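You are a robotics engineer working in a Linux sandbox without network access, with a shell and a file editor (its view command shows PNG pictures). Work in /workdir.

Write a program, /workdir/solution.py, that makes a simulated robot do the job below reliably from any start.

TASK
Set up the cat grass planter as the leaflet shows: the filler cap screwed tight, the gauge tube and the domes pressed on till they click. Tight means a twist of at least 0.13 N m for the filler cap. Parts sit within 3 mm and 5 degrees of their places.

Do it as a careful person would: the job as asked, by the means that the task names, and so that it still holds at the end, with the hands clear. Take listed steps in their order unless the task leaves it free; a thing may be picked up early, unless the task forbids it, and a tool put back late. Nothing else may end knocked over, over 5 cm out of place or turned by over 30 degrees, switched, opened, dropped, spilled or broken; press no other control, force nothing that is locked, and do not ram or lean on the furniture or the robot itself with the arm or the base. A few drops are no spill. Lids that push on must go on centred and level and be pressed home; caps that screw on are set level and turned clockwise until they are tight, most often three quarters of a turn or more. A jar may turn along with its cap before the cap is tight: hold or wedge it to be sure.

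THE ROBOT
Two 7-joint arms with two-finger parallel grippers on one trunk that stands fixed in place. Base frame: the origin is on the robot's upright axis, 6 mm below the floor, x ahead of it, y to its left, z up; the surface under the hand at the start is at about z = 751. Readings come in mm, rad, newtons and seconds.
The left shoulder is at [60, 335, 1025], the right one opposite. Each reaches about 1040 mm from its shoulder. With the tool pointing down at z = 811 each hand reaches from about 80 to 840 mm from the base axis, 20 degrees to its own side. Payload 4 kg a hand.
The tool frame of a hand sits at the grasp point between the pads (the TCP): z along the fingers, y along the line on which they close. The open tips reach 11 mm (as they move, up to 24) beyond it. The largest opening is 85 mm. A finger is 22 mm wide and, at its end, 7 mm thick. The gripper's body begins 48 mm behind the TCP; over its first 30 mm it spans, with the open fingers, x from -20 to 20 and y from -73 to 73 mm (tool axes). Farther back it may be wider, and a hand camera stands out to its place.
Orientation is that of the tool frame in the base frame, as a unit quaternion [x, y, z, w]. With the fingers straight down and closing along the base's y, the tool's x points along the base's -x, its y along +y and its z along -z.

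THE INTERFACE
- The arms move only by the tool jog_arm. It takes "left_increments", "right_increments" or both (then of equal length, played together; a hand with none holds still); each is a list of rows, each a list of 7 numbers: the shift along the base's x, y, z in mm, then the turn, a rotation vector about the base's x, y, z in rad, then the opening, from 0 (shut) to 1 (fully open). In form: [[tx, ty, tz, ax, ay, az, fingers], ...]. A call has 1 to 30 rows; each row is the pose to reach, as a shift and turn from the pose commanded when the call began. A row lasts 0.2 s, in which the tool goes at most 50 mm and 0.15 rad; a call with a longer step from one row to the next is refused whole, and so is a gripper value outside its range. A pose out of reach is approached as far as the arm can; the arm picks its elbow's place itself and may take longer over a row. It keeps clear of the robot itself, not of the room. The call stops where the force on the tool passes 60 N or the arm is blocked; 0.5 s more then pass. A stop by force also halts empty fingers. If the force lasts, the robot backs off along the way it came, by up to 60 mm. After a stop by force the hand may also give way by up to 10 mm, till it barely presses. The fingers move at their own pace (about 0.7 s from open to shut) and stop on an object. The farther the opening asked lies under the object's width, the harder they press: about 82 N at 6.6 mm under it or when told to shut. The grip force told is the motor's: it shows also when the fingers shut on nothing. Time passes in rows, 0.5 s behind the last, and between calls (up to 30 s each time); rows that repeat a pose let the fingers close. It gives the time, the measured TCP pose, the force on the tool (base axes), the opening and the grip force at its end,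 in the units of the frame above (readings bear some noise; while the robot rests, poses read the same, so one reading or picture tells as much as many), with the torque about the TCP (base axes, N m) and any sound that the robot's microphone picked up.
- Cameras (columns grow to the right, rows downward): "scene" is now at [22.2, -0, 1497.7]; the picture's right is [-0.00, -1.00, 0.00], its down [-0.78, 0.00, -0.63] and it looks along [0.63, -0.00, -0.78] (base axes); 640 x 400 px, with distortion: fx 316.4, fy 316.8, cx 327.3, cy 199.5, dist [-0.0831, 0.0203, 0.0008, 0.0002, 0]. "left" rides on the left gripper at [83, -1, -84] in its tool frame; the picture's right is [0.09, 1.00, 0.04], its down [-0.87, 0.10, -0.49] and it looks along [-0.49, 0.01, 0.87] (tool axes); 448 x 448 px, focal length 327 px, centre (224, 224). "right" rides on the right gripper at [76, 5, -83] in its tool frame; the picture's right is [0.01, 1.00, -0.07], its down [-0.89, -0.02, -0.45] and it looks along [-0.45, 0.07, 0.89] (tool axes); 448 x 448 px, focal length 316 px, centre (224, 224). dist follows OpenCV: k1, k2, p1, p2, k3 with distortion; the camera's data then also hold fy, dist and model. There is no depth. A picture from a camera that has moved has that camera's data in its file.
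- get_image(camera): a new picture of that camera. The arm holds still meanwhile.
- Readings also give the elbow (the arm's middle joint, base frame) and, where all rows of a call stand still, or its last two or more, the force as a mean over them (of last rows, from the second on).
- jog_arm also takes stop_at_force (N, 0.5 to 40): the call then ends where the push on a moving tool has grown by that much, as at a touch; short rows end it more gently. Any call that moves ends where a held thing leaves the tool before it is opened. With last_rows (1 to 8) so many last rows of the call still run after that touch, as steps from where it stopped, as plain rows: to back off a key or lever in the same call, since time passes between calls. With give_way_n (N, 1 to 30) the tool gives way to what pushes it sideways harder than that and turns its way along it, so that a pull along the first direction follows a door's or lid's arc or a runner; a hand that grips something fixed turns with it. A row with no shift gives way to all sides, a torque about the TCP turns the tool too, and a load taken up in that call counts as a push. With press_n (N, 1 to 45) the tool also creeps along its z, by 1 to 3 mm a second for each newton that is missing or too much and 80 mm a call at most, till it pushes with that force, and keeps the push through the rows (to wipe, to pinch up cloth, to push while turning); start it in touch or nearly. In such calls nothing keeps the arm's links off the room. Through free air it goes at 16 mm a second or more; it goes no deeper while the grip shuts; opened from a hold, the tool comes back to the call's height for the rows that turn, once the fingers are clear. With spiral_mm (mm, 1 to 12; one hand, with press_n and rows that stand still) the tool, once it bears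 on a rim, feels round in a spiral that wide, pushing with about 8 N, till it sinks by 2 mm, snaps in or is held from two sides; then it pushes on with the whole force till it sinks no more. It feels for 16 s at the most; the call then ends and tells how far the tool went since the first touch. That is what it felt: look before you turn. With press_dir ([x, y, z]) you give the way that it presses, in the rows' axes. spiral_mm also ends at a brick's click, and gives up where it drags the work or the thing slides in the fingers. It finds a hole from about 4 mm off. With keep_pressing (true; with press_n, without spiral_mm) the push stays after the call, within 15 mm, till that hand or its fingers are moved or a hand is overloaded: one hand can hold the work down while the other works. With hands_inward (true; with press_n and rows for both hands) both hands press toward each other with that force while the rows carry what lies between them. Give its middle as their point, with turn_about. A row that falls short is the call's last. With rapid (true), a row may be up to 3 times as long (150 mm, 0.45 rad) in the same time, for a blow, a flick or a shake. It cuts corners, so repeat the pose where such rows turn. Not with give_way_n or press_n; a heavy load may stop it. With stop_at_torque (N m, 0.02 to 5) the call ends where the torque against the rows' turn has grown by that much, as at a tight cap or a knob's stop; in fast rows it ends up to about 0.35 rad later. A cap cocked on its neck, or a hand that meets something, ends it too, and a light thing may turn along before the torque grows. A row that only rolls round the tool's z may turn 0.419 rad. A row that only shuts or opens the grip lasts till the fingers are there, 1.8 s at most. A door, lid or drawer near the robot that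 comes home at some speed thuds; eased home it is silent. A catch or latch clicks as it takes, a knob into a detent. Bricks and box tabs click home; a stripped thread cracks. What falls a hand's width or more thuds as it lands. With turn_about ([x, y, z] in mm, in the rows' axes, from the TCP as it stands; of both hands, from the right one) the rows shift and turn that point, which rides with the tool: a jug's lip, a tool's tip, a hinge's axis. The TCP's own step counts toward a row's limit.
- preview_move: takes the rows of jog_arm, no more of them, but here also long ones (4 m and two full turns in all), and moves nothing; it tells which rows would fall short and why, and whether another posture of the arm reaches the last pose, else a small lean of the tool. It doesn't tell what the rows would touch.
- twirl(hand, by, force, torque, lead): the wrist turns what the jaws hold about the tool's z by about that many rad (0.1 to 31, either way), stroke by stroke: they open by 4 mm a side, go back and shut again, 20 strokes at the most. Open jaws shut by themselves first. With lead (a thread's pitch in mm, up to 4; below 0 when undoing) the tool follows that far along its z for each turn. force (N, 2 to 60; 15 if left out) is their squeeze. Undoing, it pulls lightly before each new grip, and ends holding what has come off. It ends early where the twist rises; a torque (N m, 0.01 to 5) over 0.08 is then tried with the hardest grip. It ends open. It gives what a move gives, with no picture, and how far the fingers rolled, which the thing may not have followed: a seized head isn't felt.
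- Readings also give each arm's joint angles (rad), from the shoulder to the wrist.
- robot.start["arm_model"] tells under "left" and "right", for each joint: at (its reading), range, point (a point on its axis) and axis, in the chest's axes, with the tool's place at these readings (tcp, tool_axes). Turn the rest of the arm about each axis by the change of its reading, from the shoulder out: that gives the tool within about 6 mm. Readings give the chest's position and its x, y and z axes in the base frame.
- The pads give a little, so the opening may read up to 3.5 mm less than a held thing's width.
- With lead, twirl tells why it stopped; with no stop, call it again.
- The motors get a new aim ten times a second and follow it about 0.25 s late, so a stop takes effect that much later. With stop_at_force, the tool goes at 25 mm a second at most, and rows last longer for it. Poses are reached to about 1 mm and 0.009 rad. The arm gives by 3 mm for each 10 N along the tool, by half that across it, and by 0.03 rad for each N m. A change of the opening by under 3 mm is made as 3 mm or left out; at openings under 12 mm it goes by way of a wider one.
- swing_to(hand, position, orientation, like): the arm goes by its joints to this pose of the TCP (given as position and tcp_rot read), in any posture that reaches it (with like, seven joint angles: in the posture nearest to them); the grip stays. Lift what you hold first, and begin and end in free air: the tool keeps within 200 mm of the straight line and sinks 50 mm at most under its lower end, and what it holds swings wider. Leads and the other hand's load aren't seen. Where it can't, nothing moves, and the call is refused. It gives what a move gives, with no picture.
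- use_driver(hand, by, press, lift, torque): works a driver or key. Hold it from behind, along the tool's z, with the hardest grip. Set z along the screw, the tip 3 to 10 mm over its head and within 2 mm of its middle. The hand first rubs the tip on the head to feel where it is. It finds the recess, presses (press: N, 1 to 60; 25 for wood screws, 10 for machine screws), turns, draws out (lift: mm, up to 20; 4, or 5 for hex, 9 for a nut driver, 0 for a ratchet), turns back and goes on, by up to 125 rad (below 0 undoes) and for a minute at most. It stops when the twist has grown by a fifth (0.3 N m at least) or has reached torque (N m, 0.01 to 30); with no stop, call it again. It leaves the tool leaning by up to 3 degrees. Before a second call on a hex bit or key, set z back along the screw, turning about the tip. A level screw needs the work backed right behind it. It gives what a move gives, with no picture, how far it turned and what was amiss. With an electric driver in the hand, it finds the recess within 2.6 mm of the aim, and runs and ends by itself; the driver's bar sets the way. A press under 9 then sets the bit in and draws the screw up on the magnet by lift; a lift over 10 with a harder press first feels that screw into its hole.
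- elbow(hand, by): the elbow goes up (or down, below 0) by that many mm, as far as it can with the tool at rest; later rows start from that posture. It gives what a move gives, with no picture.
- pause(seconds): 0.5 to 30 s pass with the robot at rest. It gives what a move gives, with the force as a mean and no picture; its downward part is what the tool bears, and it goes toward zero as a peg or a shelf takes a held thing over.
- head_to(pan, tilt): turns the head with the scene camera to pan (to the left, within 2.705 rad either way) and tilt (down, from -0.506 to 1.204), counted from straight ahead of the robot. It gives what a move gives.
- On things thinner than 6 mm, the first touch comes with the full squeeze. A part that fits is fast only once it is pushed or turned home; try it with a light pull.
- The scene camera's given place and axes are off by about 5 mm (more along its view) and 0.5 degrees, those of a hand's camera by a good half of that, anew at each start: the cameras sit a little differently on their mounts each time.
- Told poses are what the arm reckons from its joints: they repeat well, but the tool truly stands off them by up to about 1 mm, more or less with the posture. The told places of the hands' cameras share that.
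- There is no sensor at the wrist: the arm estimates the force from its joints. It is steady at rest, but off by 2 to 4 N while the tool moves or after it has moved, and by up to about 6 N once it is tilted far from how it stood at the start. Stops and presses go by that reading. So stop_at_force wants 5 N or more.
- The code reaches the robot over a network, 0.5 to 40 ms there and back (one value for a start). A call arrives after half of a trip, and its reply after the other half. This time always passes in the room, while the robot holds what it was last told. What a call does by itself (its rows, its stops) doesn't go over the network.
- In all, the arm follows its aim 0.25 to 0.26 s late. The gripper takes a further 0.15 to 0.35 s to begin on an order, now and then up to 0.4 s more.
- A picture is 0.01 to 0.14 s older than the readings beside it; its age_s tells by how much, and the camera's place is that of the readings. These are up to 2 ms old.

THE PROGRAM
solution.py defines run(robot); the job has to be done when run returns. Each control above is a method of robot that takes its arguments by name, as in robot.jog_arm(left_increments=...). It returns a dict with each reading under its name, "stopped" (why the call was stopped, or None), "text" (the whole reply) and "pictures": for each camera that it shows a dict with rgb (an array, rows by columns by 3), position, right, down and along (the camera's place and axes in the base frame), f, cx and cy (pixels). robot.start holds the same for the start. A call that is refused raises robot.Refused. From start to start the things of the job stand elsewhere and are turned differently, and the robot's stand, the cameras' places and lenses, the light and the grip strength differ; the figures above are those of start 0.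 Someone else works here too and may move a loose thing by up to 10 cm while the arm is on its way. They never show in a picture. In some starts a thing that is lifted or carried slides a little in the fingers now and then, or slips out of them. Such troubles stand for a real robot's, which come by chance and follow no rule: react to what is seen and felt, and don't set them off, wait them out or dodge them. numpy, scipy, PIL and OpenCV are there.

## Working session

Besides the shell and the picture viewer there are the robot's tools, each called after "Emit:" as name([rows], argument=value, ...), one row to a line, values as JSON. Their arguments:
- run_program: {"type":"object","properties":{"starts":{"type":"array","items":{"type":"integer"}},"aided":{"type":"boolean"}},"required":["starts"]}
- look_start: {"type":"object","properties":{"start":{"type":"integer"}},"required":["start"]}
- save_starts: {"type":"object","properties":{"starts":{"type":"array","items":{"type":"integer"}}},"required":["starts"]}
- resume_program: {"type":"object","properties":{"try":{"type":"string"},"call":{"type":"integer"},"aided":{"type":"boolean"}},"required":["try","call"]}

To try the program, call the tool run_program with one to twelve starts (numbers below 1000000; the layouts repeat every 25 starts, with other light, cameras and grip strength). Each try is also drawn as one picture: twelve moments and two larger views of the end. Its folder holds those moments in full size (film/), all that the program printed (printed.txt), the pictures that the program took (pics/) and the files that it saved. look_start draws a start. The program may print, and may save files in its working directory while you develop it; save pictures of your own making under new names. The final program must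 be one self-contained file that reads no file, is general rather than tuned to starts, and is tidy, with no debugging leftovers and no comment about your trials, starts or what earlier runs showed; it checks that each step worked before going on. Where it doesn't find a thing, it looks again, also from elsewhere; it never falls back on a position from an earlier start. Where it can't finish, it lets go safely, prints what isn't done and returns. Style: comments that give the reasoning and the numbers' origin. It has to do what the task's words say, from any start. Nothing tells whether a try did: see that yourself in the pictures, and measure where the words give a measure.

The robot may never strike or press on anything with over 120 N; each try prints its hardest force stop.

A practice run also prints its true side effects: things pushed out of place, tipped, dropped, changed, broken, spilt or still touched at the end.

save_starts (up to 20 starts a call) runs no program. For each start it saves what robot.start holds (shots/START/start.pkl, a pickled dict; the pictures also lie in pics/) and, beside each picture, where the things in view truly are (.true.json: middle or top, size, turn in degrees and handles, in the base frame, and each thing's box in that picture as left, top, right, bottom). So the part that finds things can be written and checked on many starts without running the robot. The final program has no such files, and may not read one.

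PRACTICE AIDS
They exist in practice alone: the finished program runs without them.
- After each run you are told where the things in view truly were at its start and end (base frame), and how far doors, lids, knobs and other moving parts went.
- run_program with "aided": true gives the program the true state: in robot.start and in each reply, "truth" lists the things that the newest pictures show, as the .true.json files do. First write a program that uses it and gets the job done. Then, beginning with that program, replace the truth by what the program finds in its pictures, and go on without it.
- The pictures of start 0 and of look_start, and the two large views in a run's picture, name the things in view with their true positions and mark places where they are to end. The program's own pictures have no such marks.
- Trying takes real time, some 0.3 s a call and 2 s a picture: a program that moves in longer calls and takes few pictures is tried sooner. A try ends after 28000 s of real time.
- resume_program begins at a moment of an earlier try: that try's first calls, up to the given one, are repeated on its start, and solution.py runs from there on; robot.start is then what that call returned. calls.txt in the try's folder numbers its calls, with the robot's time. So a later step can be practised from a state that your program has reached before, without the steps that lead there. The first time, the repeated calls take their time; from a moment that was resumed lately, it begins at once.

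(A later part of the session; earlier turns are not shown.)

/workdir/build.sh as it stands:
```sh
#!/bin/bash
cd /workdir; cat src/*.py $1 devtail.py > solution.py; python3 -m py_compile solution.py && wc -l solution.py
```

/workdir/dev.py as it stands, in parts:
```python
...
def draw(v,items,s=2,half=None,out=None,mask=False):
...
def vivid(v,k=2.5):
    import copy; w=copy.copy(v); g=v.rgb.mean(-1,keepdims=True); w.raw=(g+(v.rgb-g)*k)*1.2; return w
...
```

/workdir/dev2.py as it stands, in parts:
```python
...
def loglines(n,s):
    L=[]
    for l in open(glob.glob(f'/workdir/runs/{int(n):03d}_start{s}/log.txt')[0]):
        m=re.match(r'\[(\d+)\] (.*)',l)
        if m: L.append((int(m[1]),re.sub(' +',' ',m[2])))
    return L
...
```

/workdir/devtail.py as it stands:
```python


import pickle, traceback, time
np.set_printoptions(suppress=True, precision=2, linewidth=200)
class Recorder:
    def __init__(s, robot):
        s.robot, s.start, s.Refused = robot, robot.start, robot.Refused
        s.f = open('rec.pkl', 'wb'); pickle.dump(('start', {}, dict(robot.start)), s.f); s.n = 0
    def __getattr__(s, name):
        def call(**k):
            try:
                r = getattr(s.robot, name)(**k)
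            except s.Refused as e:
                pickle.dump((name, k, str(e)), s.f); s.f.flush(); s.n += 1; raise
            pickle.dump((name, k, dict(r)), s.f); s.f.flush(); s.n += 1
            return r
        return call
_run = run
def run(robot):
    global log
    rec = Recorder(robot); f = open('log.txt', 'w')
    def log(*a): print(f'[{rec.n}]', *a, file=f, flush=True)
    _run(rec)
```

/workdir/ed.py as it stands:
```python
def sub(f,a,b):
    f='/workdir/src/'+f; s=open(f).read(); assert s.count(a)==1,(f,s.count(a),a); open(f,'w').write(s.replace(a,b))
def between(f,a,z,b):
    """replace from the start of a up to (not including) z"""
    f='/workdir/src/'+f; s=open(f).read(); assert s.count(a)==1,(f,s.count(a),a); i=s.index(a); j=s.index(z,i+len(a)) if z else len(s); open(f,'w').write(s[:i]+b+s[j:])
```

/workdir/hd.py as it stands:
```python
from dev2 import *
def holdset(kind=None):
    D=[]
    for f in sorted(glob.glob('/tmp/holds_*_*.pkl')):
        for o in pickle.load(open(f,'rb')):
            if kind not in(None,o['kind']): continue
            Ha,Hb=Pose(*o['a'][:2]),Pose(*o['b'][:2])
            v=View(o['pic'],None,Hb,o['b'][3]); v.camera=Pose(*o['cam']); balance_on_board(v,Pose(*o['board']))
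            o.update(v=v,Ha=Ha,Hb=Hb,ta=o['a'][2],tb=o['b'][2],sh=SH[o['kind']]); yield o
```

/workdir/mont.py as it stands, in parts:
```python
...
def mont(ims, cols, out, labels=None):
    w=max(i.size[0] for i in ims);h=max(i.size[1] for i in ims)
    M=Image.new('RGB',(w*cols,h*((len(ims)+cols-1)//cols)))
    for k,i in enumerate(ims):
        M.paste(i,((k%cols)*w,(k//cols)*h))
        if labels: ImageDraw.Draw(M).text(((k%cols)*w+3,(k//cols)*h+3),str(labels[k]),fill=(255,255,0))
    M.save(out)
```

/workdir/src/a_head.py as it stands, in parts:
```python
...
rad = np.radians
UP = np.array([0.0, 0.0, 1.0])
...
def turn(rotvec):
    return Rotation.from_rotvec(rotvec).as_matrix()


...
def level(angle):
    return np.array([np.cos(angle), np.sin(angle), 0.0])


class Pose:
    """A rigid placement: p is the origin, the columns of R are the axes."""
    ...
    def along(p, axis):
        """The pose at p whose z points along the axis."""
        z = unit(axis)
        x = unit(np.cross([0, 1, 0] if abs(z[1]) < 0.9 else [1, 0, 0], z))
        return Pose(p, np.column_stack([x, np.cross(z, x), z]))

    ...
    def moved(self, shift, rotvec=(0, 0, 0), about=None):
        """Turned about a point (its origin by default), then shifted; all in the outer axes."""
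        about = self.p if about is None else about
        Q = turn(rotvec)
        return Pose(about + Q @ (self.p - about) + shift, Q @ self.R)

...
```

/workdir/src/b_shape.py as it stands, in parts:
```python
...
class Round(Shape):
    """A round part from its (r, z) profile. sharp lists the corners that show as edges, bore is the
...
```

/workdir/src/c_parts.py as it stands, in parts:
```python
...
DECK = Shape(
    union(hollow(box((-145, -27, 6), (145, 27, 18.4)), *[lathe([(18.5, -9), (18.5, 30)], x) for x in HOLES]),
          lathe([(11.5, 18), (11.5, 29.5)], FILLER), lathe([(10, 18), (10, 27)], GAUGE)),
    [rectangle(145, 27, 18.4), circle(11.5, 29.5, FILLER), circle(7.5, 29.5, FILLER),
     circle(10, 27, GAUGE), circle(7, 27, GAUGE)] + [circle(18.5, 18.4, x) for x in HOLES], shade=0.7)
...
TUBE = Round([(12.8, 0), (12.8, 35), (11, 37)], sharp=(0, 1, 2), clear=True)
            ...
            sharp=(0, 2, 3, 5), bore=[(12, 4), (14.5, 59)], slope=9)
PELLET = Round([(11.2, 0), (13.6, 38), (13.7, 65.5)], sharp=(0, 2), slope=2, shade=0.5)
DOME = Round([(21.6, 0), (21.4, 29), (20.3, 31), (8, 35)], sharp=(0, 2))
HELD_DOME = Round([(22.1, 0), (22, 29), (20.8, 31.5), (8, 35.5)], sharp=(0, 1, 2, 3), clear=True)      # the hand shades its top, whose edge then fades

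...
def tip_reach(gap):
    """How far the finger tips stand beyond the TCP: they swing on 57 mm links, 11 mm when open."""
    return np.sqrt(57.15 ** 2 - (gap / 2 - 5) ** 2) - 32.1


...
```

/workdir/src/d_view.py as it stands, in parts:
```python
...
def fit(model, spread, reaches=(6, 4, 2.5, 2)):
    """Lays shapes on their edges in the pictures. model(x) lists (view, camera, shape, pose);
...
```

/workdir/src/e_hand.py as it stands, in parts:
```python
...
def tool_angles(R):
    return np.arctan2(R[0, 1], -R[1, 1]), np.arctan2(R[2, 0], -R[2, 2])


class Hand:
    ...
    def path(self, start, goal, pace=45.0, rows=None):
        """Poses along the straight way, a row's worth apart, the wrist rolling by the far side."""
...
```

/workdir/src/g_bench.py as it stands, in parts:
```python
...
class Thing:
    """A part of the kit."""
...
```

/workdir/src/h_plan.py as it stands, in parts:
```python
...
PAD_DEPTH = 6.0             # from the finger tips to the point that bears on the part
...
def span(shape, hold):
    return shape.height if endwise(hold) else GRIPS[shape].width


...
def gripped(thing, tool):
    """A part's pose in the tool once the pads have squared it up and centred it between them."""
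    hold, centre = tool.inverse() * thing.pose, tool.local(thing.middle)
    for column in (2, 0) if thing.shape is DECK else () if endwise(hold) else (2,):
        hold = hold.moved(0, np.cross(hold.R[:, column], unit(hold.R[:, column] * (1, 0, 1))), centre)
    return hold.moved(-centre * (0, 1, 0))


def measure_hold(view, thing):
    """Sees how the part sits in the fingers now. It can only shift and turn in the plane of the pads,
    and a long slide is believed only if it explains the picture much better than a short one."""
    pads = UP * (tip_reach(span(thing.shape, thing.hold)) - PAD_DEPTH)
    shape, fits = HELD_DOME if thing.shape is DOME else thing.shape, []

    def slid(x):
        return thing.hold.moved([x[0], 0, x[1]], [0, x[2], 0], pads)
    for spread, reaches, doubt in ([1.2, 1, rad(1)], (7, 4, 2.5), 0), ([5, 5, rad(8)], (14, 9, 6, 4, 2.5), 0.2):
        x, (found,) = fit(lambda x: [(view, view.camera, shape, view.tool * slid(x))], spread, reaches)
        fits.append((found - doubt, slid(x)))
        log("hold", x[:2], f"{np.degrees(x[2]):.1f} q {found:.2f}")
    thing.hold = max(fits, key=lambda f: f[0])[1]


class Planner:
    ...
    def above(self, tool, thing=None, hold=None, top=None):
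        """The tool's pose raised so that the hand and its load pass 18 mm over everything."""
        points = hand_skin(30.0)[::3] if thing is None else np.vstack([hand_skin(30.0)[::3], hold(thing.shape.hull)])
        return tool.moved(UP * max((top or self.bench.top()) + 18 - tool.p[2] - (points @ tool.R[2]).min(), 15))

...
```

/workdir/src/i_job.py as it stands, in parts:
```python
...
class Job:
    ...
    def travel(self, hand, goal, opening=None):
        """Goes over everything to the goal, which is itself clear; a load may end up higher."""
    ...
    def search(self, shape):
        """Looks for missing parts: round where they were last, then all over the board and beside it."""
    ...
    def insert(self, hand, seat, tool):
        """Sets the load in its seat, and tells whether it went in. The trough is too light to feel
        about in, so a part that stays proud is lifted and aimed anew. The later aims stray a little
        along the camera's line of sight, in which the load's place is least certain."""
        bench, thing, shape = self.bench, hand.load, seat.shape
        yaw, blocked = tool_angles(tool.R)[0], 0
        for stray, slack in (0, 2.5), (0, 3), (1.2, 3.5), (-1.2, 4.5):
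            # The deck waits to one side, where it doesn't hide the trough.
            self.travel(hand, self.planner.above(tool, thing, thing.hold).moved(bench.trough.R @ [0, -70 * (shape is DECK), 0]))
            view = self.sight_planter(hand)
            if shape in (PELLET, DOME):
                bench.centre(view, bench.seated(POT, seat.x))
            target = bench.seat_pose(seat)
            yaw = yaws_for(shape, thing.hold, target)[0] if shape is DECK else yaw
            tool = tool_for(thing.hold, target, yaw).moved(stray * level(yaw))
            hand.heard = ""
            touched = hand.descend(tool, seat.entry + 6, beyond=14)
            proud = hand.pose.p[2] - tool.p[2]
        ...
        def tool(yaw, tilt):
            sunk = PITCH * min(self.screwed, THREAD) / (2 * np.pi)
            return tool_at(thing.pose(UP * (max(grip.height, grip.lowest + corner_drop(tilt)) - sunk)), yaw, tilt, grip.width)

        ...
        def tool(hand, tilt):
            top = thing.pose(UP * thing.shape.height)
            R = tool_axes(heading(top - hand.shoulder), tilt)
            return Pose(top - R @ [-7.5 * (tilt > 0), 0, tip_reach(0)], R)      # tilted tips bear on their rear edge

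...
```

View /workdir/pics/a.png

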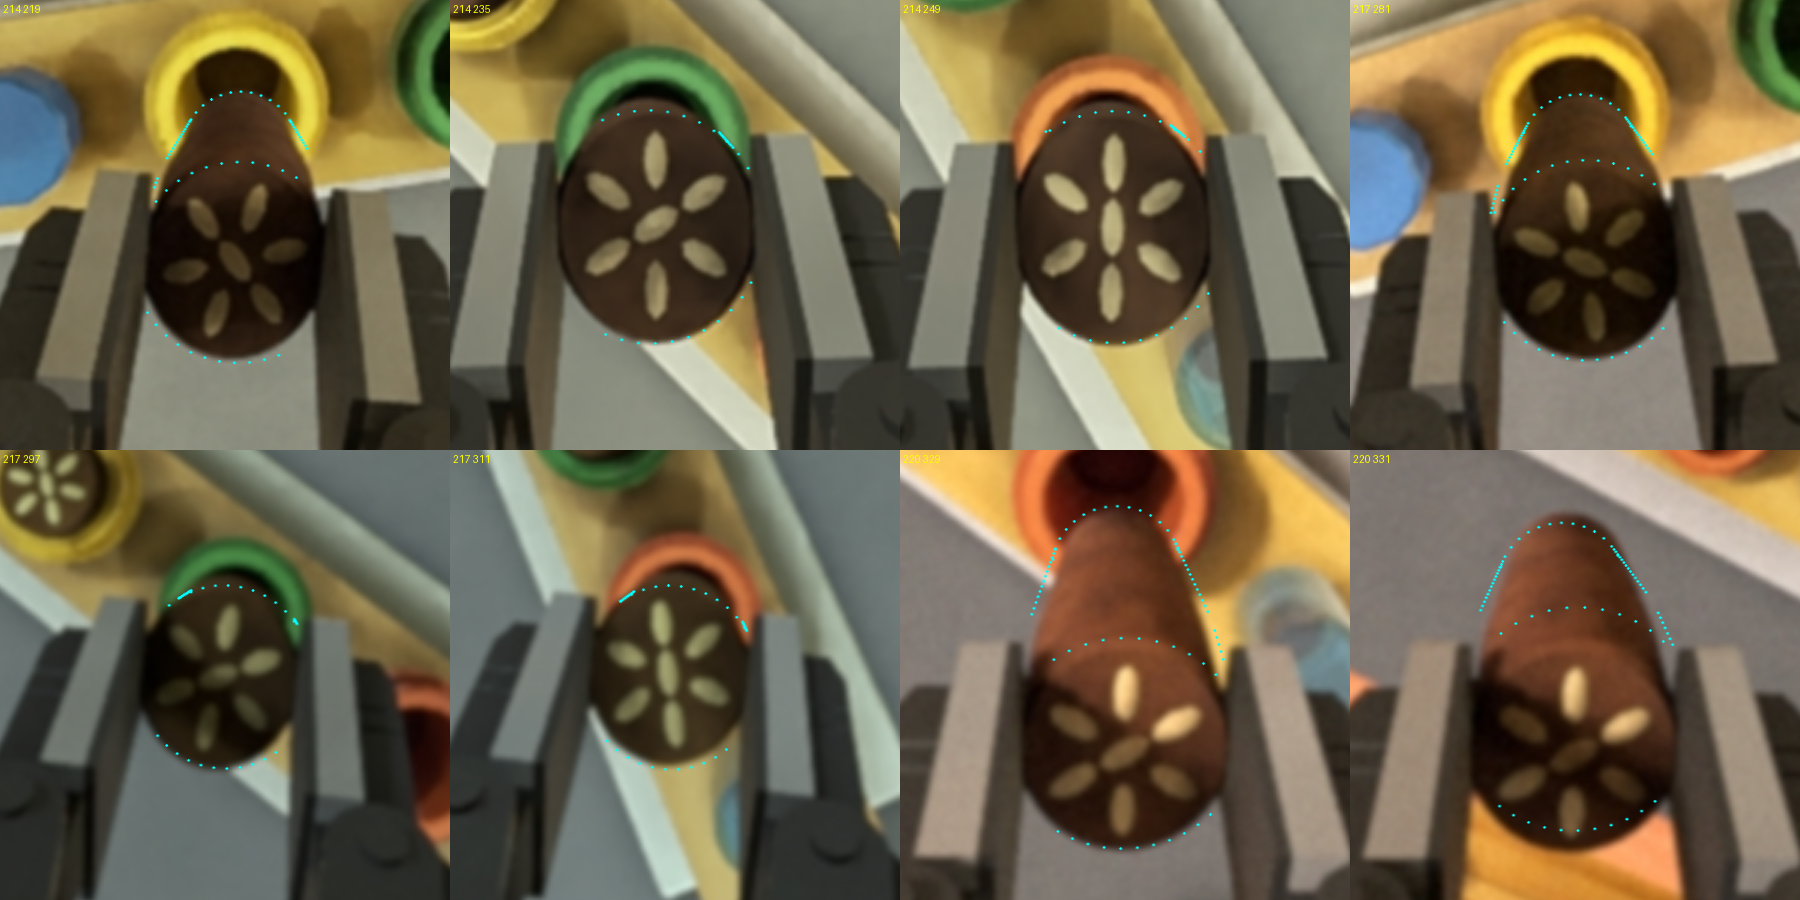

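```bash
cd /workdir && cat > t19.py <<'EOF'
from hd import *
D=[o for o in holdset('pellet') if o['tb']['tilt']<3]
def ev(sh):
    Q=[];X=[]
    for o in D:
        p=Pose(np.array(o['tb']['centre'])-UP*33.5); v=o['v']
        x,(q,)=fit(lambda x:[(v,v.camera,sh,p.moved(x[:3],[x[3],x[4],0],o['tb']['centre']))],[.5,.5,.4,rad(.7),rad(.7)],(4,2.5,2))
        Q.append(q); X.append(x[:3]@o['Hb'].R)
    return np.mean(Q).round(3),np.mean(X,0)
print(ev(PELLET))
for r0,r1,r2,h in [(11,12.9,13.2,65.5),(11,12.5,13.2,65.5),(11,12.2,13.2,65.5),(10.6,12.5,13.2,65.5),(11.3,12.5,13.2,65.5),(11,12.5,13.5,65.5),(11,12.5,13,65.5),(11,12.5,13.2,65),(11,12.5,13.2,66),(11,12.5,13.5,65),(11,12.5,13.5,64.5)]:
    print(r0,r1,r2,h,ev(Round([(r0,0),(r1,38),(r2,h)],sharp=(0,2),shade=.5)))
EOF
python3 t19.py
```

```text
(np.float64(0.519), array([-0.07, -0.12, -0.02]))
11 12.9 13.2 65.5 (np.float64(0.553), array([-0.03, -0.01, -0.01]))
11 12.5 13.2 65.5 (np.float64(0.496), array([0.06, 0.06, 0.04]))
11 12.2 13.2 65.5 (np.float64(0.48), array([0.05, 0.11, 0.02]))
10.6 12.5 13.2 65.5 (np.float64(0.446), array([0.02, 0.03, 0.  ]))
11.3 12.5 13.2 65.5 (np.float64(0.469), array([0.02, 0.06, 0.02]))
11 12.5 13.5 65.5 (np.float64(0.506), array([0.06, 0.06, 0.04]))
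11 12.5 13 65.5 (np.float64(0.489), array([0.1 , 0.06, 0.06]))
11 12.5 13.2 65 (np.float64(0.478), array([0.04, 0.06, 0.02]))
11 12.5 13.2 66 (np.float64(0.48), array([0.1 , 0.06, 0.06]))
11 12.5 13.5 65 (np.float64(0.494), array([0.02, 0.07, 0.01]))
11 12.5 13.5 64.5 (np.float64(0.477), array([-0.01,  0.07, -0.01]))
```

```bash
cd /workdir && cat >> t19.py <<'EOF'
print()
P=np.array([11,12.9,38,13.3,65.5]); st=np.array([.25,.2,6,.2,.5])
def mk(P): return Round([(P[0],0),(P[1],P[2]),(P[3],P[4])],sharp=(0,2),shade=.5)
best=ev(mk(P))[0]
for it in range(3):
    for i in range(5):
        for sg in(1,-1):
            while 1:
                P2=P.copy(); P2[i]+=sg*st[i]; q=ev(mk(P2))[0]
                if q>best: best,P=q,P2
                else: break
    print(P,ev(mk(P))); st=st*.7
EOF
sed -i 's/^for r0,r1,r2,h in .*/for r0,r1,r2,h in []:/' t19.py; python3 t19.py
```

```text
(np.float64(0.519), array([-0.07, -0.12, -0.02]))

[11.25 13.1  26.   13.3  66.  ] (np.float64(0.589), array([-0.05, -0.1 , -0.01]))
[11.25 13.1  26.   13.44 66.  ] (np.float64(0.59), array([-0.02, -0.11,  0.01]))
[11.25 13.1  26.   13.44 66.25] (np.float64(0.595), array([ 0.01, -0.12,  0.03]))
```

```bash
cd /workdir && cat > t19.py <<'EOF'
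from hd import *
ims=[];lab=[]
sh=Round([(11.25,0),(13.1,26),(13.4,66)],sharp=(0,2),shade=.5)
for o in holdset('pellet'):
    p=Pose(np.array(o['tb']['centre'])-UP*o['tb']['size'][2]/2); v=o['v']
    if (o['s'],o['i']) in [('220',296),('223',262),('220',329)]:
        x,(q,)=fit(lambda x:[(v,v.camera,sh,p.moved(x[:3],[x[3],x[4],0],o['tb']['centre']))],[.5,.5,.4,rad(.7),rad(.7)],(4,2.5,2))
        ims.append(draw(vivid(o['v'],1),[(sh,p.moved(x[:3],[x[3],x[4],0],o['tb']['centre']))],s=5,half=65)); lab.append(f"{o['s']} {o['i']} {q:.2f}")
mont(ims,3,'pics/a.png',lab)
EOF
python3 t19.py
```

```text
(no output)
```

View /workdir/pics/a.png

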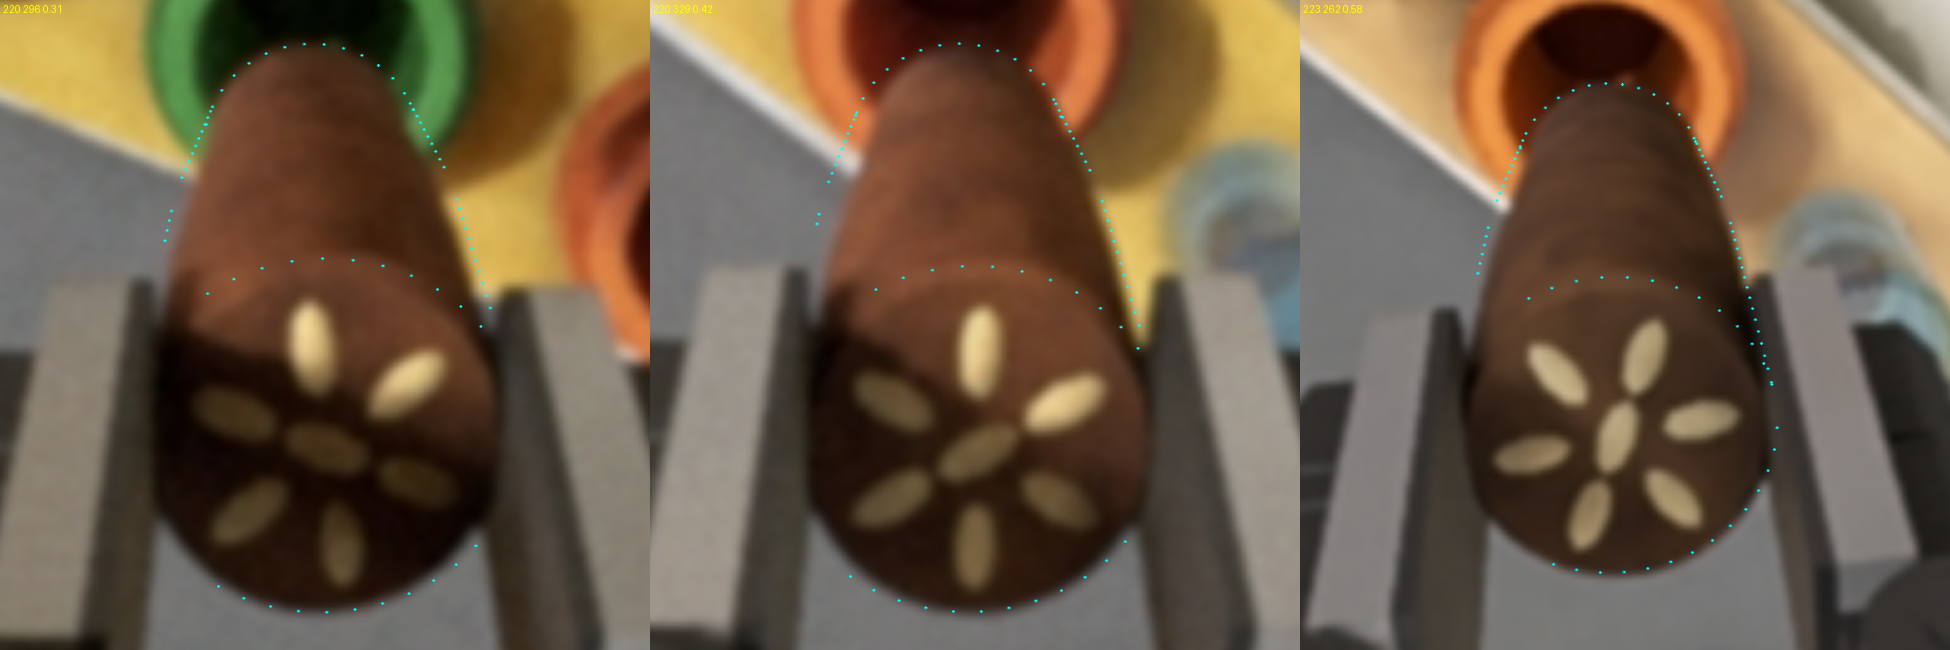

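```bash
cd /workdir && cat > t19.py <<'EOF'
from hd import *
D=[o for o in holdset('pellet') if o['tb']['tilt']<3 and tool_angles(o['Hb'].R)[1]<rad(25)]
def ev(sh):
    Q=[];X=[];Q2=[]
    for o in D:
        p=Pose(np.array(o['tb']['centre'])-UP*33.5); v=o['v']
        f=lambda x:[(v,v.camera,sh,p.moved(x[:3],[x[3],x[4],0],o['tb']['centre']))]
        x,(q,)=fit(f,[.5,.5,.4,rad(.7),rad(.7)],(4,2.5,2))
        Q.append(q)
        x,(q,)=fit(f,[5,5,5,rad(5),rad(5)],(14,9,6,4,2.5)); X.append(x[:3]@o['Hb'].R); Q2.append(q)
    return np.mean(Q).round(3),np.mean(Q2).round(3),np.median(X,0)
print(ev(PELLET))
for pr in [[(11,0),(13,66)],[(11,0),(13.2,65.5)],[(11.2,0),(13.2,65.5)],[(11.2,0),(13.4,65.5)],[(11,0),(13,45),(13,66)],[(11,0),(13,38),(13,66)],[(11,0),(13,45),(13,65)],[(11,0),(13.2,50),(13.2,65)],[(11,0),(13.5,65)]]:
    print(pr,ev(Round(pr,sharp=(0,len(pr)-1),shade=.5)))
EOF
python3 t19.py
```

```text
(np.float64(0.477), np.float64(0.674), array([-3.38,  0.4 ,  3.34]))
[(11, 0), (13, 66)] (np.float64(0.599), np.float64(0.73), array([ 1.88,  0.25, -0.08]))
[(11, 0), (13.2, 65.5)] (np.float64(0.603), np.float64(0.731), array([ 1.34,  0.11, -1.22]))
[(11.2, 0), (13.2, 65.5)] (np.float64(0.613), np.float64(0.736), array([ 1.03,  0.12, -1.04]))
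[(11.2, 0), (13.4, 65.5)] (np.float64(0.613), np.float64(0.729), array([ 0.41,  0.1 , -0.38]))
[(11, 0), (13, 45), (13, 66)] (np.float64(0.651), np.float64(0.731), array([-0.38,  0.18,  0.95]))
[(11, 0), (13, 38), (13, 66)] (np.float64(0.673), np.float64(0.708), array([-1.02,  0.33,  1.11]))
[(11, 0), (13, 45), (13, 65)] (np.float64(0.642), np.float64(0.728), array([-0.14,  0.1 ,  0.53]))
[(11, 0), (13.2, 50), (13.2, 65)] (np.float64(0.616), np.float64(0.725), array([-0.84,  0.08,  1.05]))
[(11, 0), (13.5, 65)] (np.float64(0.623), np.float64(0.727), array([ 0.58,  0.1 , -0.57]))
```

```bash
cd /workdir && python3 - <<'EOF'
import sys; sys.path.insert(0,'/workdir')
from ed import *
sub('c_parts.py','[(11.2, 0), (13.6, 38), (13.7, 65.5)]','[(11, 0), (13, 42), (13.1, 65.5)]')
EOF
cat >> hd.py <<'EOF'
def prior(o):
    x=[x for i,x in loglines(o['n'],o['s']) if i<=o['i'] and x.startswith('plan')][-1]
    m=re.search(r'at \[([^\]]*)\] lean (\S+) to (\S+)',x); c=np.array(m[1].split(),float); l,h=rad(float(m[2])),rad(float(m[3]))
    ax=np.sin(l)*level(h)+np.cos(l)*UP; sh=o['sh']
    p=Pose.along(c-ax*sh.height/2,ax) if sh is not DECK else Pose(c-UP*15,turn(UP*rad(o['ta']['yaw'])))
    t=Thing(sh,p); t.hold=gripped(t,o['Ha']); return t
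EOF
cat > t19.py <<'EOF'
from hd import *
import io,dev
dev.LOGF=io.StringIO()
E=[]
for o in holdset():
    t=prior(o); h0=t.hold; measure_hold(o['v'],t)
    def err(h):
        P=o['Hb']*h; return ((P(UP*o['tb']['size'][2]/2)-o['tb']['centre'])@o['Hb'].R).round(1), round(min(abs(np.degrees(P.lean)-o['tb']['tilt']),abs(180-np.degrees(P.lean)-o['tb']['tilt'])))
    a,b=err(h0),err(t.hold)
    if max(np.abs(a[0][[0,2]]).max(),np.abs(b[0][[0,2]]).max())>2 or max(a[1],b[1])>3: print(o['s'],o['i'],o['kind'],'prior',*a,'fit',*b,dev.LOGF.getvalue().replace('\n','|'))
    dev.LOGF=io.StringIO(); E.append(np.abs(b[0]))
print(np.mean(E,0))
EOF
python3 t19.py
```

```text
200 176 tube prior [-1.2 -0.6  0.6] 0 fit [-0.5 -0.6 -2.7] 3   hold [-0.5  -1.42] 0.0 q 0.39|  hold [ 0.67 -2.99] 3.0 q 0.72|
200 198 tube prior [ 2.4 -0.7  3.6] 22 fit [ 5.8 -0.7 -0.2] 15   hold [0.83 0.48] 0.0 q 0.45|  hold [ 4.29 -3.5 ] -7.3 q 0.84|
200 204 tube prior [2.9 0.6 3.2] 22 fit [ 5.7  0.6 -0.6] 13   hold [0.78 0.56] -0.1 q 0.38|  hold [ 3.84 -3.39] -8.8 q 0.72|
205 38 tube prior [-2.6 -0.2  0.4] 4 fit [-2.7 -0.2  0.5] 4   hold [-0.11  0.13] -0.1 q 0.40|  hold [ 1.9  -1.47] 3.9 q 0.45|
205 158 tube prior [ 2.5  0.7 -0.9] 1 fit [ 2.4  0.7 -1.4] 1   hold [-0.09 -0.44] -0.1 q 0.96|  hold [ 0.3  -0.84] 0.1 q 0.97|
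205 163 tube prior [ 0.3 -0.8 -0.9] 0 fit [-1.3 -0.8 -3.8] 2   hold [-0.9  -0.61] 0.1 q 0.14|  hold [-1.76 -2.99] 1.7 q 0.37|
205 270 pellet prior [ 0.1 -0.7 -0.8] 0 fit [ 2.8 -0.7 -3.2] 1   hold [ 0.74 -0.06] 0.2 q 0.47|  hold [ 2.12 -2.74] 1.2 q 0.79|
211 38 tube prior [0.4 0.7 2.6] 1 fit [ 0.6  0.7 -0.6] 0   hold [-0.18  0.62] 0.1 q 0.47|  hold [ 0.2  -3.39] -1.2 q 0.77|
214 219 pellet prior [ 1.3 -0.3 -2.9] 0 fit [ 1.1 -0.3 -2.4] 0   hold [0.05 0.56] -0.4 q 0.58|  hold [-2.78  3.95] 0.3 q 0.69|
217 163 tube prior [ 0.5  0.6 -2.2] 1 fit [ 1.3  0.6 -2.1] 0   hold [0.75 0.02] 0.4 q 0.92|  hold [-5.03  5.7 ] 1.3 q 0.51|
217 187 tube prior [-2.1 -0.5 -1.3] 16 fit [ 0.9 -0.5 -0.4] 0   hold [-0.05 -0.02] 0.0 q 0.40|  hold [ 1.9  -0.58] 15.7 q 0.87|
217 223 pot prior [ 3.1 -0.1 -3.6] 2 fit [ 2.9 -0.1 -1.7] 1   hold [0.   2.01] -0.5 q 0.44|  hold [-1.27  3.68] -3.2 q 0.56|
217 297 pellet prior [ 0.5 -0.8 -0.8] 1 fit [ 2.2 -0.8 -0.2] 3   hold [ 0.39 -0.04] 1.1 q 0.22|  hold [-0.29 -0.4 ] 3.9 q 0.59|
217 311 pellet prior [ 0.8 -0.3 -0.2] 0 fit [ 1.8 -0.3  1.1] 4   hold [0.66 0.01] 2.1 q 0.38|  hold [-1.12  0.14] 4.2 q 0.79|
220 61 deck prior [ 1.9 -0.1 -6. ] 1 fit [ 0.3 -0.1 -0.2] 0   hold [-1.6   5.76] -0.6 q 0.87|  hold [-1.72  6.05] -0.6 q 0.87|
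220 420 dome prior [3.5 0.1 2.6] 1 fit [3.7 0.1 2.5] 1   hold [ 0.15 -0.11] 0.0 q 0.23|  hold [-4.33  4.02] -5.8 q 0.42|
223 147 tube prior [ 0.9 -0.2 -1.1] 20 fit [-0.1 -0.2 -1. ] 20   hold [-0.97  0.04] -0.0 q 0.54|  hold [-3.09  2.07] -6.0 q 0.55|
[0.76 0.43 0.73]
```

```bash
cd /workdir && cat >> hd.py <<'EOF'
def truehold(o):
    """hold consistent with the truth: prior turned in the pads' plane to the true tilt, at the true centre"""
    t=prior(o); best=None; h=o['tb']['size'][2]
    for a in rad(np.arange(-40,40,.5)):
        pads=UP*(tip_reach(span(t.shape,t.hold))-PAD_DEPTH)
        H=t.hold.moved(0,[0,a,0],pads); P=o['Hb']*H; l=np.degrees(P.lean)
        c=min(abs(l-o['tb']['tilt']),abs(180-l-o['tb']['tilt'])+.0)+.3*np.linalg.norm(P(UP*h/2)-o['tb']['centre'])+.02*abs(np.degrees(a))
        if best is None or c<best[0]: best=(c,P.moved(o['tb']['centre']-P(UP*h/2)),np.degrees(a),abs(l-o['tb']['tilt'])>5,(o['tb']['centre']-P(UP*h/2))@o['Hb'].R)
    return best[1:]
EOF
cat > t20.py <<'EOF'
from hd import *
ims=[];lab=[]
for o in holdset('tube'):
    P,a,fl,d=truehold(o)
    ims.append(draw(vivid(o['v'],1.5),[(TUBE,P)],s=3,half=60)); lab.append(f"{o['s']} {o['i']} {a:.0f} {fl}"); print(lab[-1],d.round(1),np.degrees(tool_angles(o['Hb'].R)[1]).round())
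mont(ims[:20],5,'pics/a.png',lab)
EOF
python3 t20.py
```

```text
200 176 0 False [ 1.2  0.6 -0.6] 7.0
200 198 -22 True [ 0.1  0.7 -2.5] 24.0
200 204 -22 True [-0.5 -0.6 -2.1] -37.0
204 124 1 False [ 0.  -0.1  0.2] 15.0
205 38 4 True [2.5 0.2 0.1] 20.0
205 140 0 False [1.3 0.3 1.1] 23.0
205 158 -1 True [-2.5 -0.7  1. ] 45.0
205 163 0 False [-0.3  0.8  0.9] -45.0
205 179 0 False [-0.7 -1.1 -0.2] 60.0
211 38 0 False [-0.4 -0.7 -2.6] -2.0
211 192 1 False [ 0.   0.  -1.5] 45.0
211 196 -1 False [ 0.5 -0.1 -0.6] 45.0
214 135 0 False [ 1.3  0.2 -0.7] 15.0
214 152 1 False [-0.1 -0.4  0.2] 45.0
217 144 0 False [0.4 0.6 0.4] 15.0
217 163 1 True [-0.6 -0.6  2.1] 45.0
217 167 0 False [-0.1  0.1  0.5] -46.0
217 187 16 False [ 1.   0.5 -0.1] 61.0
217 200 0 False [-0.8  0.6  0.1] 20.0
220 179 -0 False [-0.1 -0.1  0.1] 8.0
220 197 4 False [0.9 0.1 1. ] 45.0
223 126 0 False [-0.8  0.2 -0.5] 15.0
223 147 -20 False [-0.6  0.2 -1.2] -5.0
223 168 0 False [-1.  -0.8  1.5] 45.0
```

View /workdir/pics/a.png

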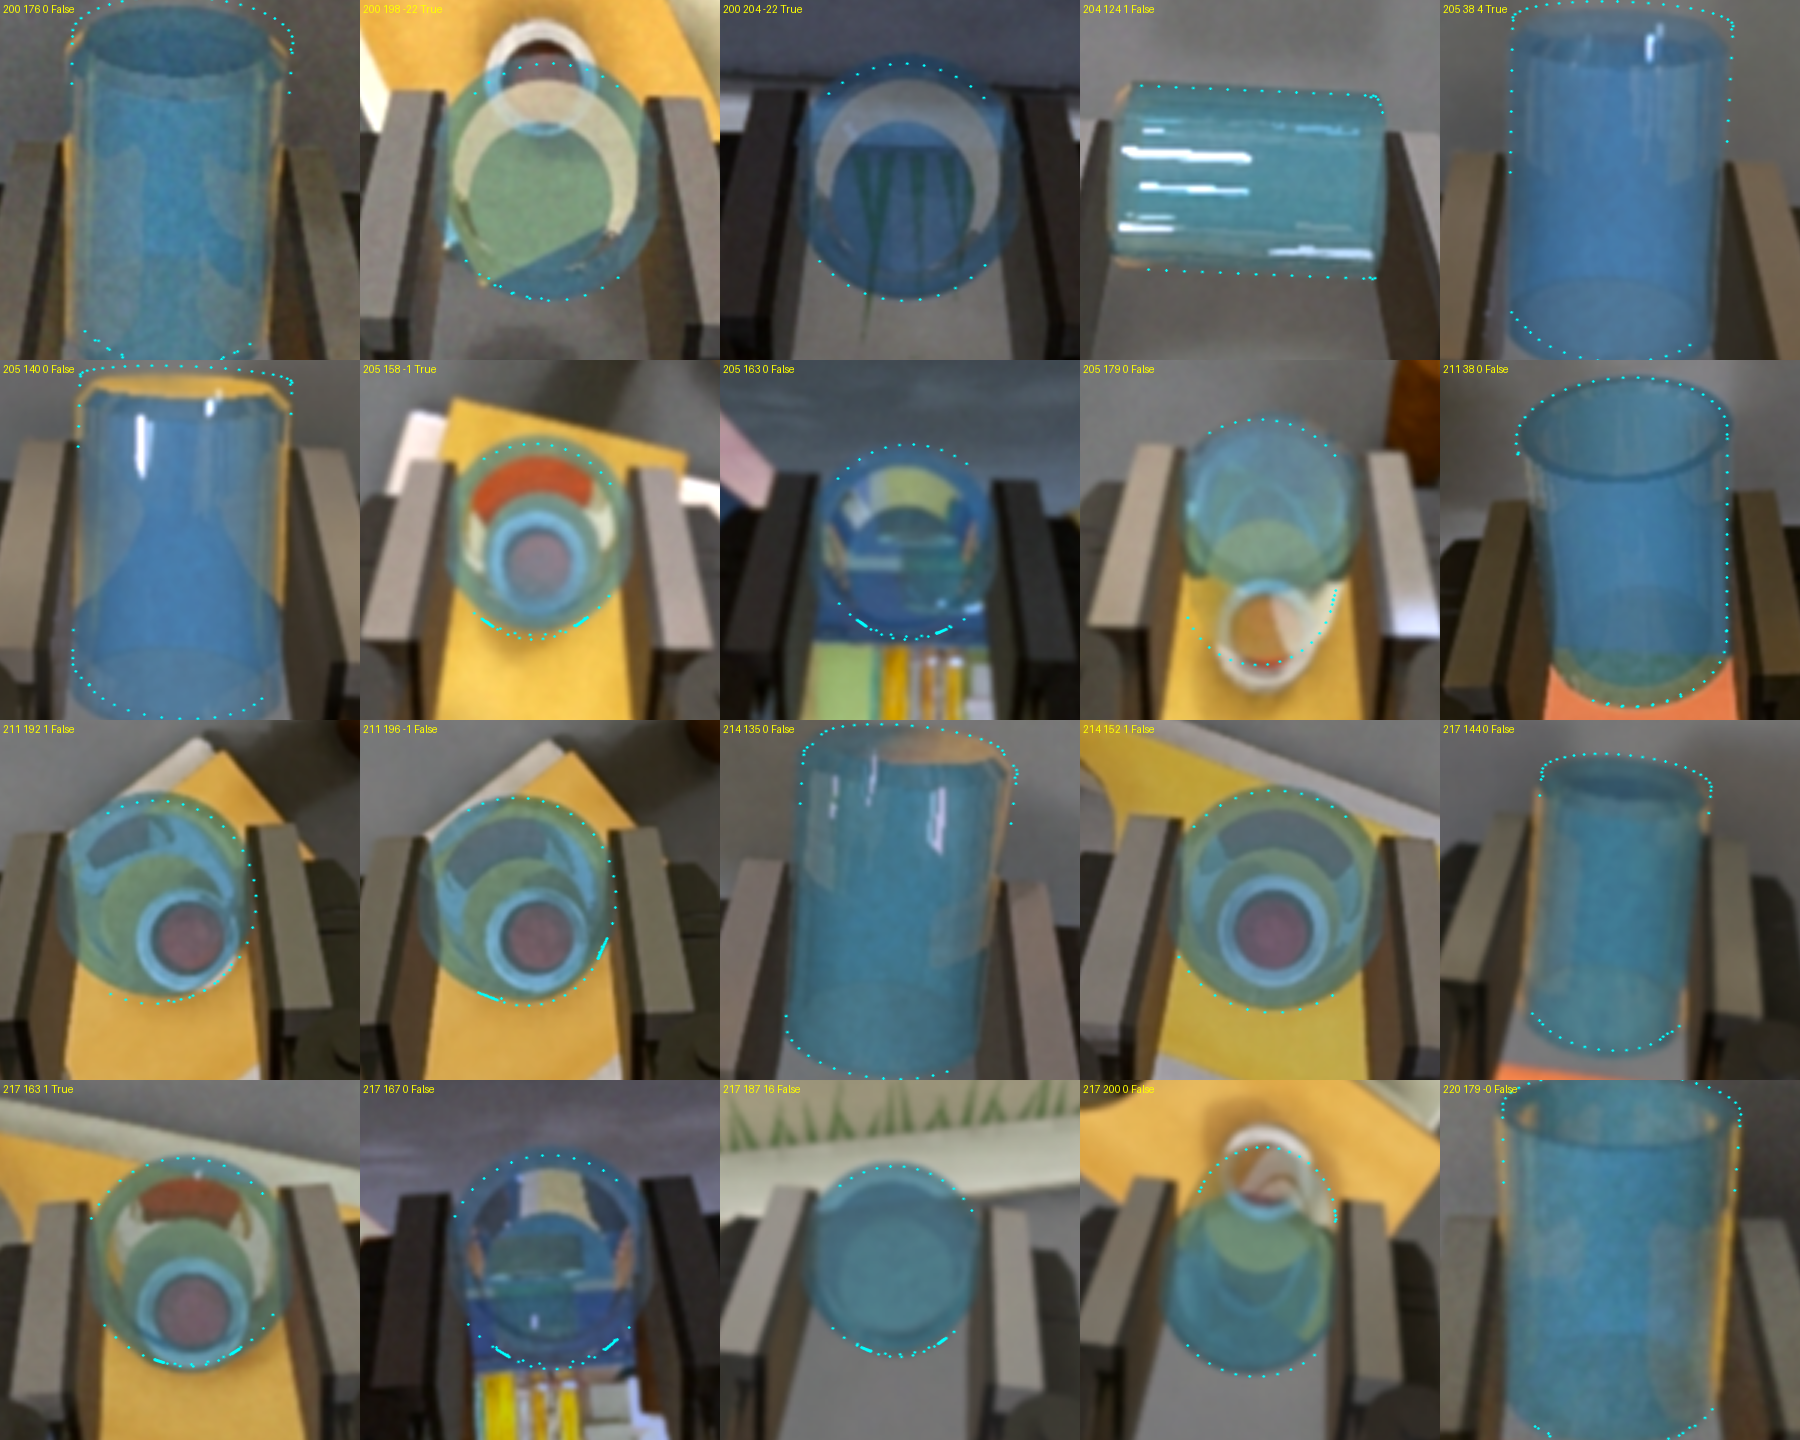

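```bash
cd /workdir && python3 - <<'EOF'
import sys; sys.path.insert(0,'/workdir')
from ed import *
between('c_parts.py','HELD_DOME = ','\nNAMES','''# In the hand's shade these two show by their silhouette alone.
HELD = {DOME: Round([(22.1, 0), (22, 29), (20.8, 31.5), (8, 35.5)], sharp=(0, 1, 2, 3), clear=True),
        PELLET: Round(PELLET.profile, sharp=(0, 1, 2), shade=0.5, clear=True)}
''')
sub('h_plan.py','shape, fits = HELD_DOME if thing.shape is DOME else thing.shape, []','shape, fits = HELD.get(thing.shape, thing.shape), []')
EOF
python3 t19.py
```

```text
200 176 tube prior [-1.2 -0.6  0.6] 0 fit [-0.5 -0.6 -2.7] 3   hold [-0.5  -1.42] 0.0 q 0.39|  hold [ 0.67 -2.99] 3.0 q 0.72|
200 198 tube prior [ 2.4 -0.7  3.6] 22 fit [ 5.8 -0.7 -0.2] 15   hold [0.83 0.48] 0.0 q 0.45|  hold [ 4.29 -3.5 ] -7.3 q 0.84|
200 204 tube prior [2.9 0.6 3.2] 22 fit [ 5.7  0.6 -0.6] 13   hold [0.78 0.56] -0.1 q 0.38|  hold [ 3.84 -3.39] -8.8 q 0.72|
205 38 tube prior [-2.6 -0.2  0.4] 4 fit [-2.7 -0.2  0.5] 4   hold [-0.11  0.13] -0.1 q 0.40|  hold [ 1.9  -1.47] 3.9 q 0.45|
205 158 tube prior [ 2.5  0.7 -0.9] 1 fit [ 2.4  0.7 -1.4] 1   hold [-0.09 -0.44] -0.1 q 0.96|  hold [ 0.3  -0.84] 0.1 q 0.97|
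205 163 tube prior [ 0.3 -0.8 -0.9] 0 fit [-1.3 -0.8 -3.8] 2   hold [-0.9  -0.61] 0.1 q 0.14|  hold [-1.76 -2.99] 1.7 q 0.37|
211 38 tube prior [0.4 0.7 2.6] 1 fit [ 0.6  0.7 -0.6] 0   hold [-0.18  0.62] 0.1 q 0.47|  hold [ 0.2  -3.39] -1.2 q 0.77|
211 266 pellet prior [-0.   0.5 -0.3] 0 fit [0.6 0.5 1.9] 5   hold [-0.11 -0.18] 0.6 q 0.48|  hold [-1.75  0.89] 4.8 q 0.72|
214 219 pellet prior [ 1.3 -0.3 -2.9] 0 fit [ 1.1 -0.3 -2.4] 0   hold [0.09 0.59] -0.5 q 0.65|  hold [-3.33  4.45] 0.7 q 0.74|
217 163 tube prior [ 0.5  0.6 -2.2] 1 fit [ 1.3  0.6 -2.1] 0   hold [0.75 0.02] 0.4 q 0.92|  hold [-5.03  5.7 ] 1.3 q 0.51|
217 187 tube prior [-2.1 -0.5 -1.3] 16 fit [ 0.9 -0.5 -0.4] 0   hold [-0.05 -0.02] 0.0 q 0.40|  hold [ 1.9  -0.58] 15.7 q 0.87|
217 223 pot prior [ 3.1 -0.1 -3.6] 2 fit [ 2.9 -0.1 -1.7] 1   hold [0.   2.01] -0.5 q 0.44|  hold [-1.27  3.68] -3.2 q 0.56|
217 297 pellet prior [ 0.5 -0.8 -0.8] 1 fit [ 1.  -0.8  1.2] 4   hold [0.83 0.15] 1.4 q 0.19|  hold [-1.82  0.88] 4.5 q 0.64|
217 311 pellet prior [ 0.8 -0.3 -0.2] 0 fit [ 0.8 -0.3  2.3] 4   hold [0.8  0.12] 2.0 q 0.52|  hold [-2.41  1.27] 4.7 q 0.86|
220 61 deck prior [ 1.9 -0.1 -6. ] 1 fit [ 0.3 -0.1 -0.2] 0   hold [-1.6   5.76] -0.6 q 0.87|  hold [-1.72  6.05] -0.6 q 0.87|
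220 420 dome prior [3.5 0.1 2.6] 1 fit [3.7 0.1 2.5] 1   hold [ 0.15 -0.11] 0.0 q 0.23|  hold [-4.33  4.02] -5.8 q 0.42|
223 147 tube prior [ 0.9 -0.2 -1.1] 20 fit [-0.1 -0.2 -1. ] 20   hold [-0.97  0.04] -0.0 q 0.54|  hold [-3.09  2.07] -6.0 q 0.55|
[0.73 0.43 0.73]
```

```bash
cd /workdir && python3 - <<'EOF'
import sys; sys.path.insert(0,'/workdir')
from ed import *
sub('i_job.py','''        for stray, slack in (0, 2.5), (0, 3), (1.2, 3.5), (-1.2, 4.5):
            # The deck waits to one side, where it doesn't hide the trough.
            self.travel(hand, self.planner.above(tool, thing, thing.hold).moved(bench.trough.R @ [0, -70 * (shape is DECK), 0]))
''','''        # It waits a little short of the seat, so that the camera sees both, and not one behind the other.
        short = bench.trough.R @ [0, -70, 0] if shape is DECK else -level(yaw) * (20 + 40 * tilt)
        for stray, slack in (0, 2.5), (0, 3), (1.2, 3.5), (-1.2, 4.5):
            self.travel(hand, self.planner.above(tool, thing, thing.hold).moved(short))
''')
sub('i_job.py','yaw, blocked = tool_angles(tool.R)[0], 0','(yaw, tilt), blocked = tool_angles(tool.R), 0')
EOF
./build.sh
```

```text
1797 solution.py
```

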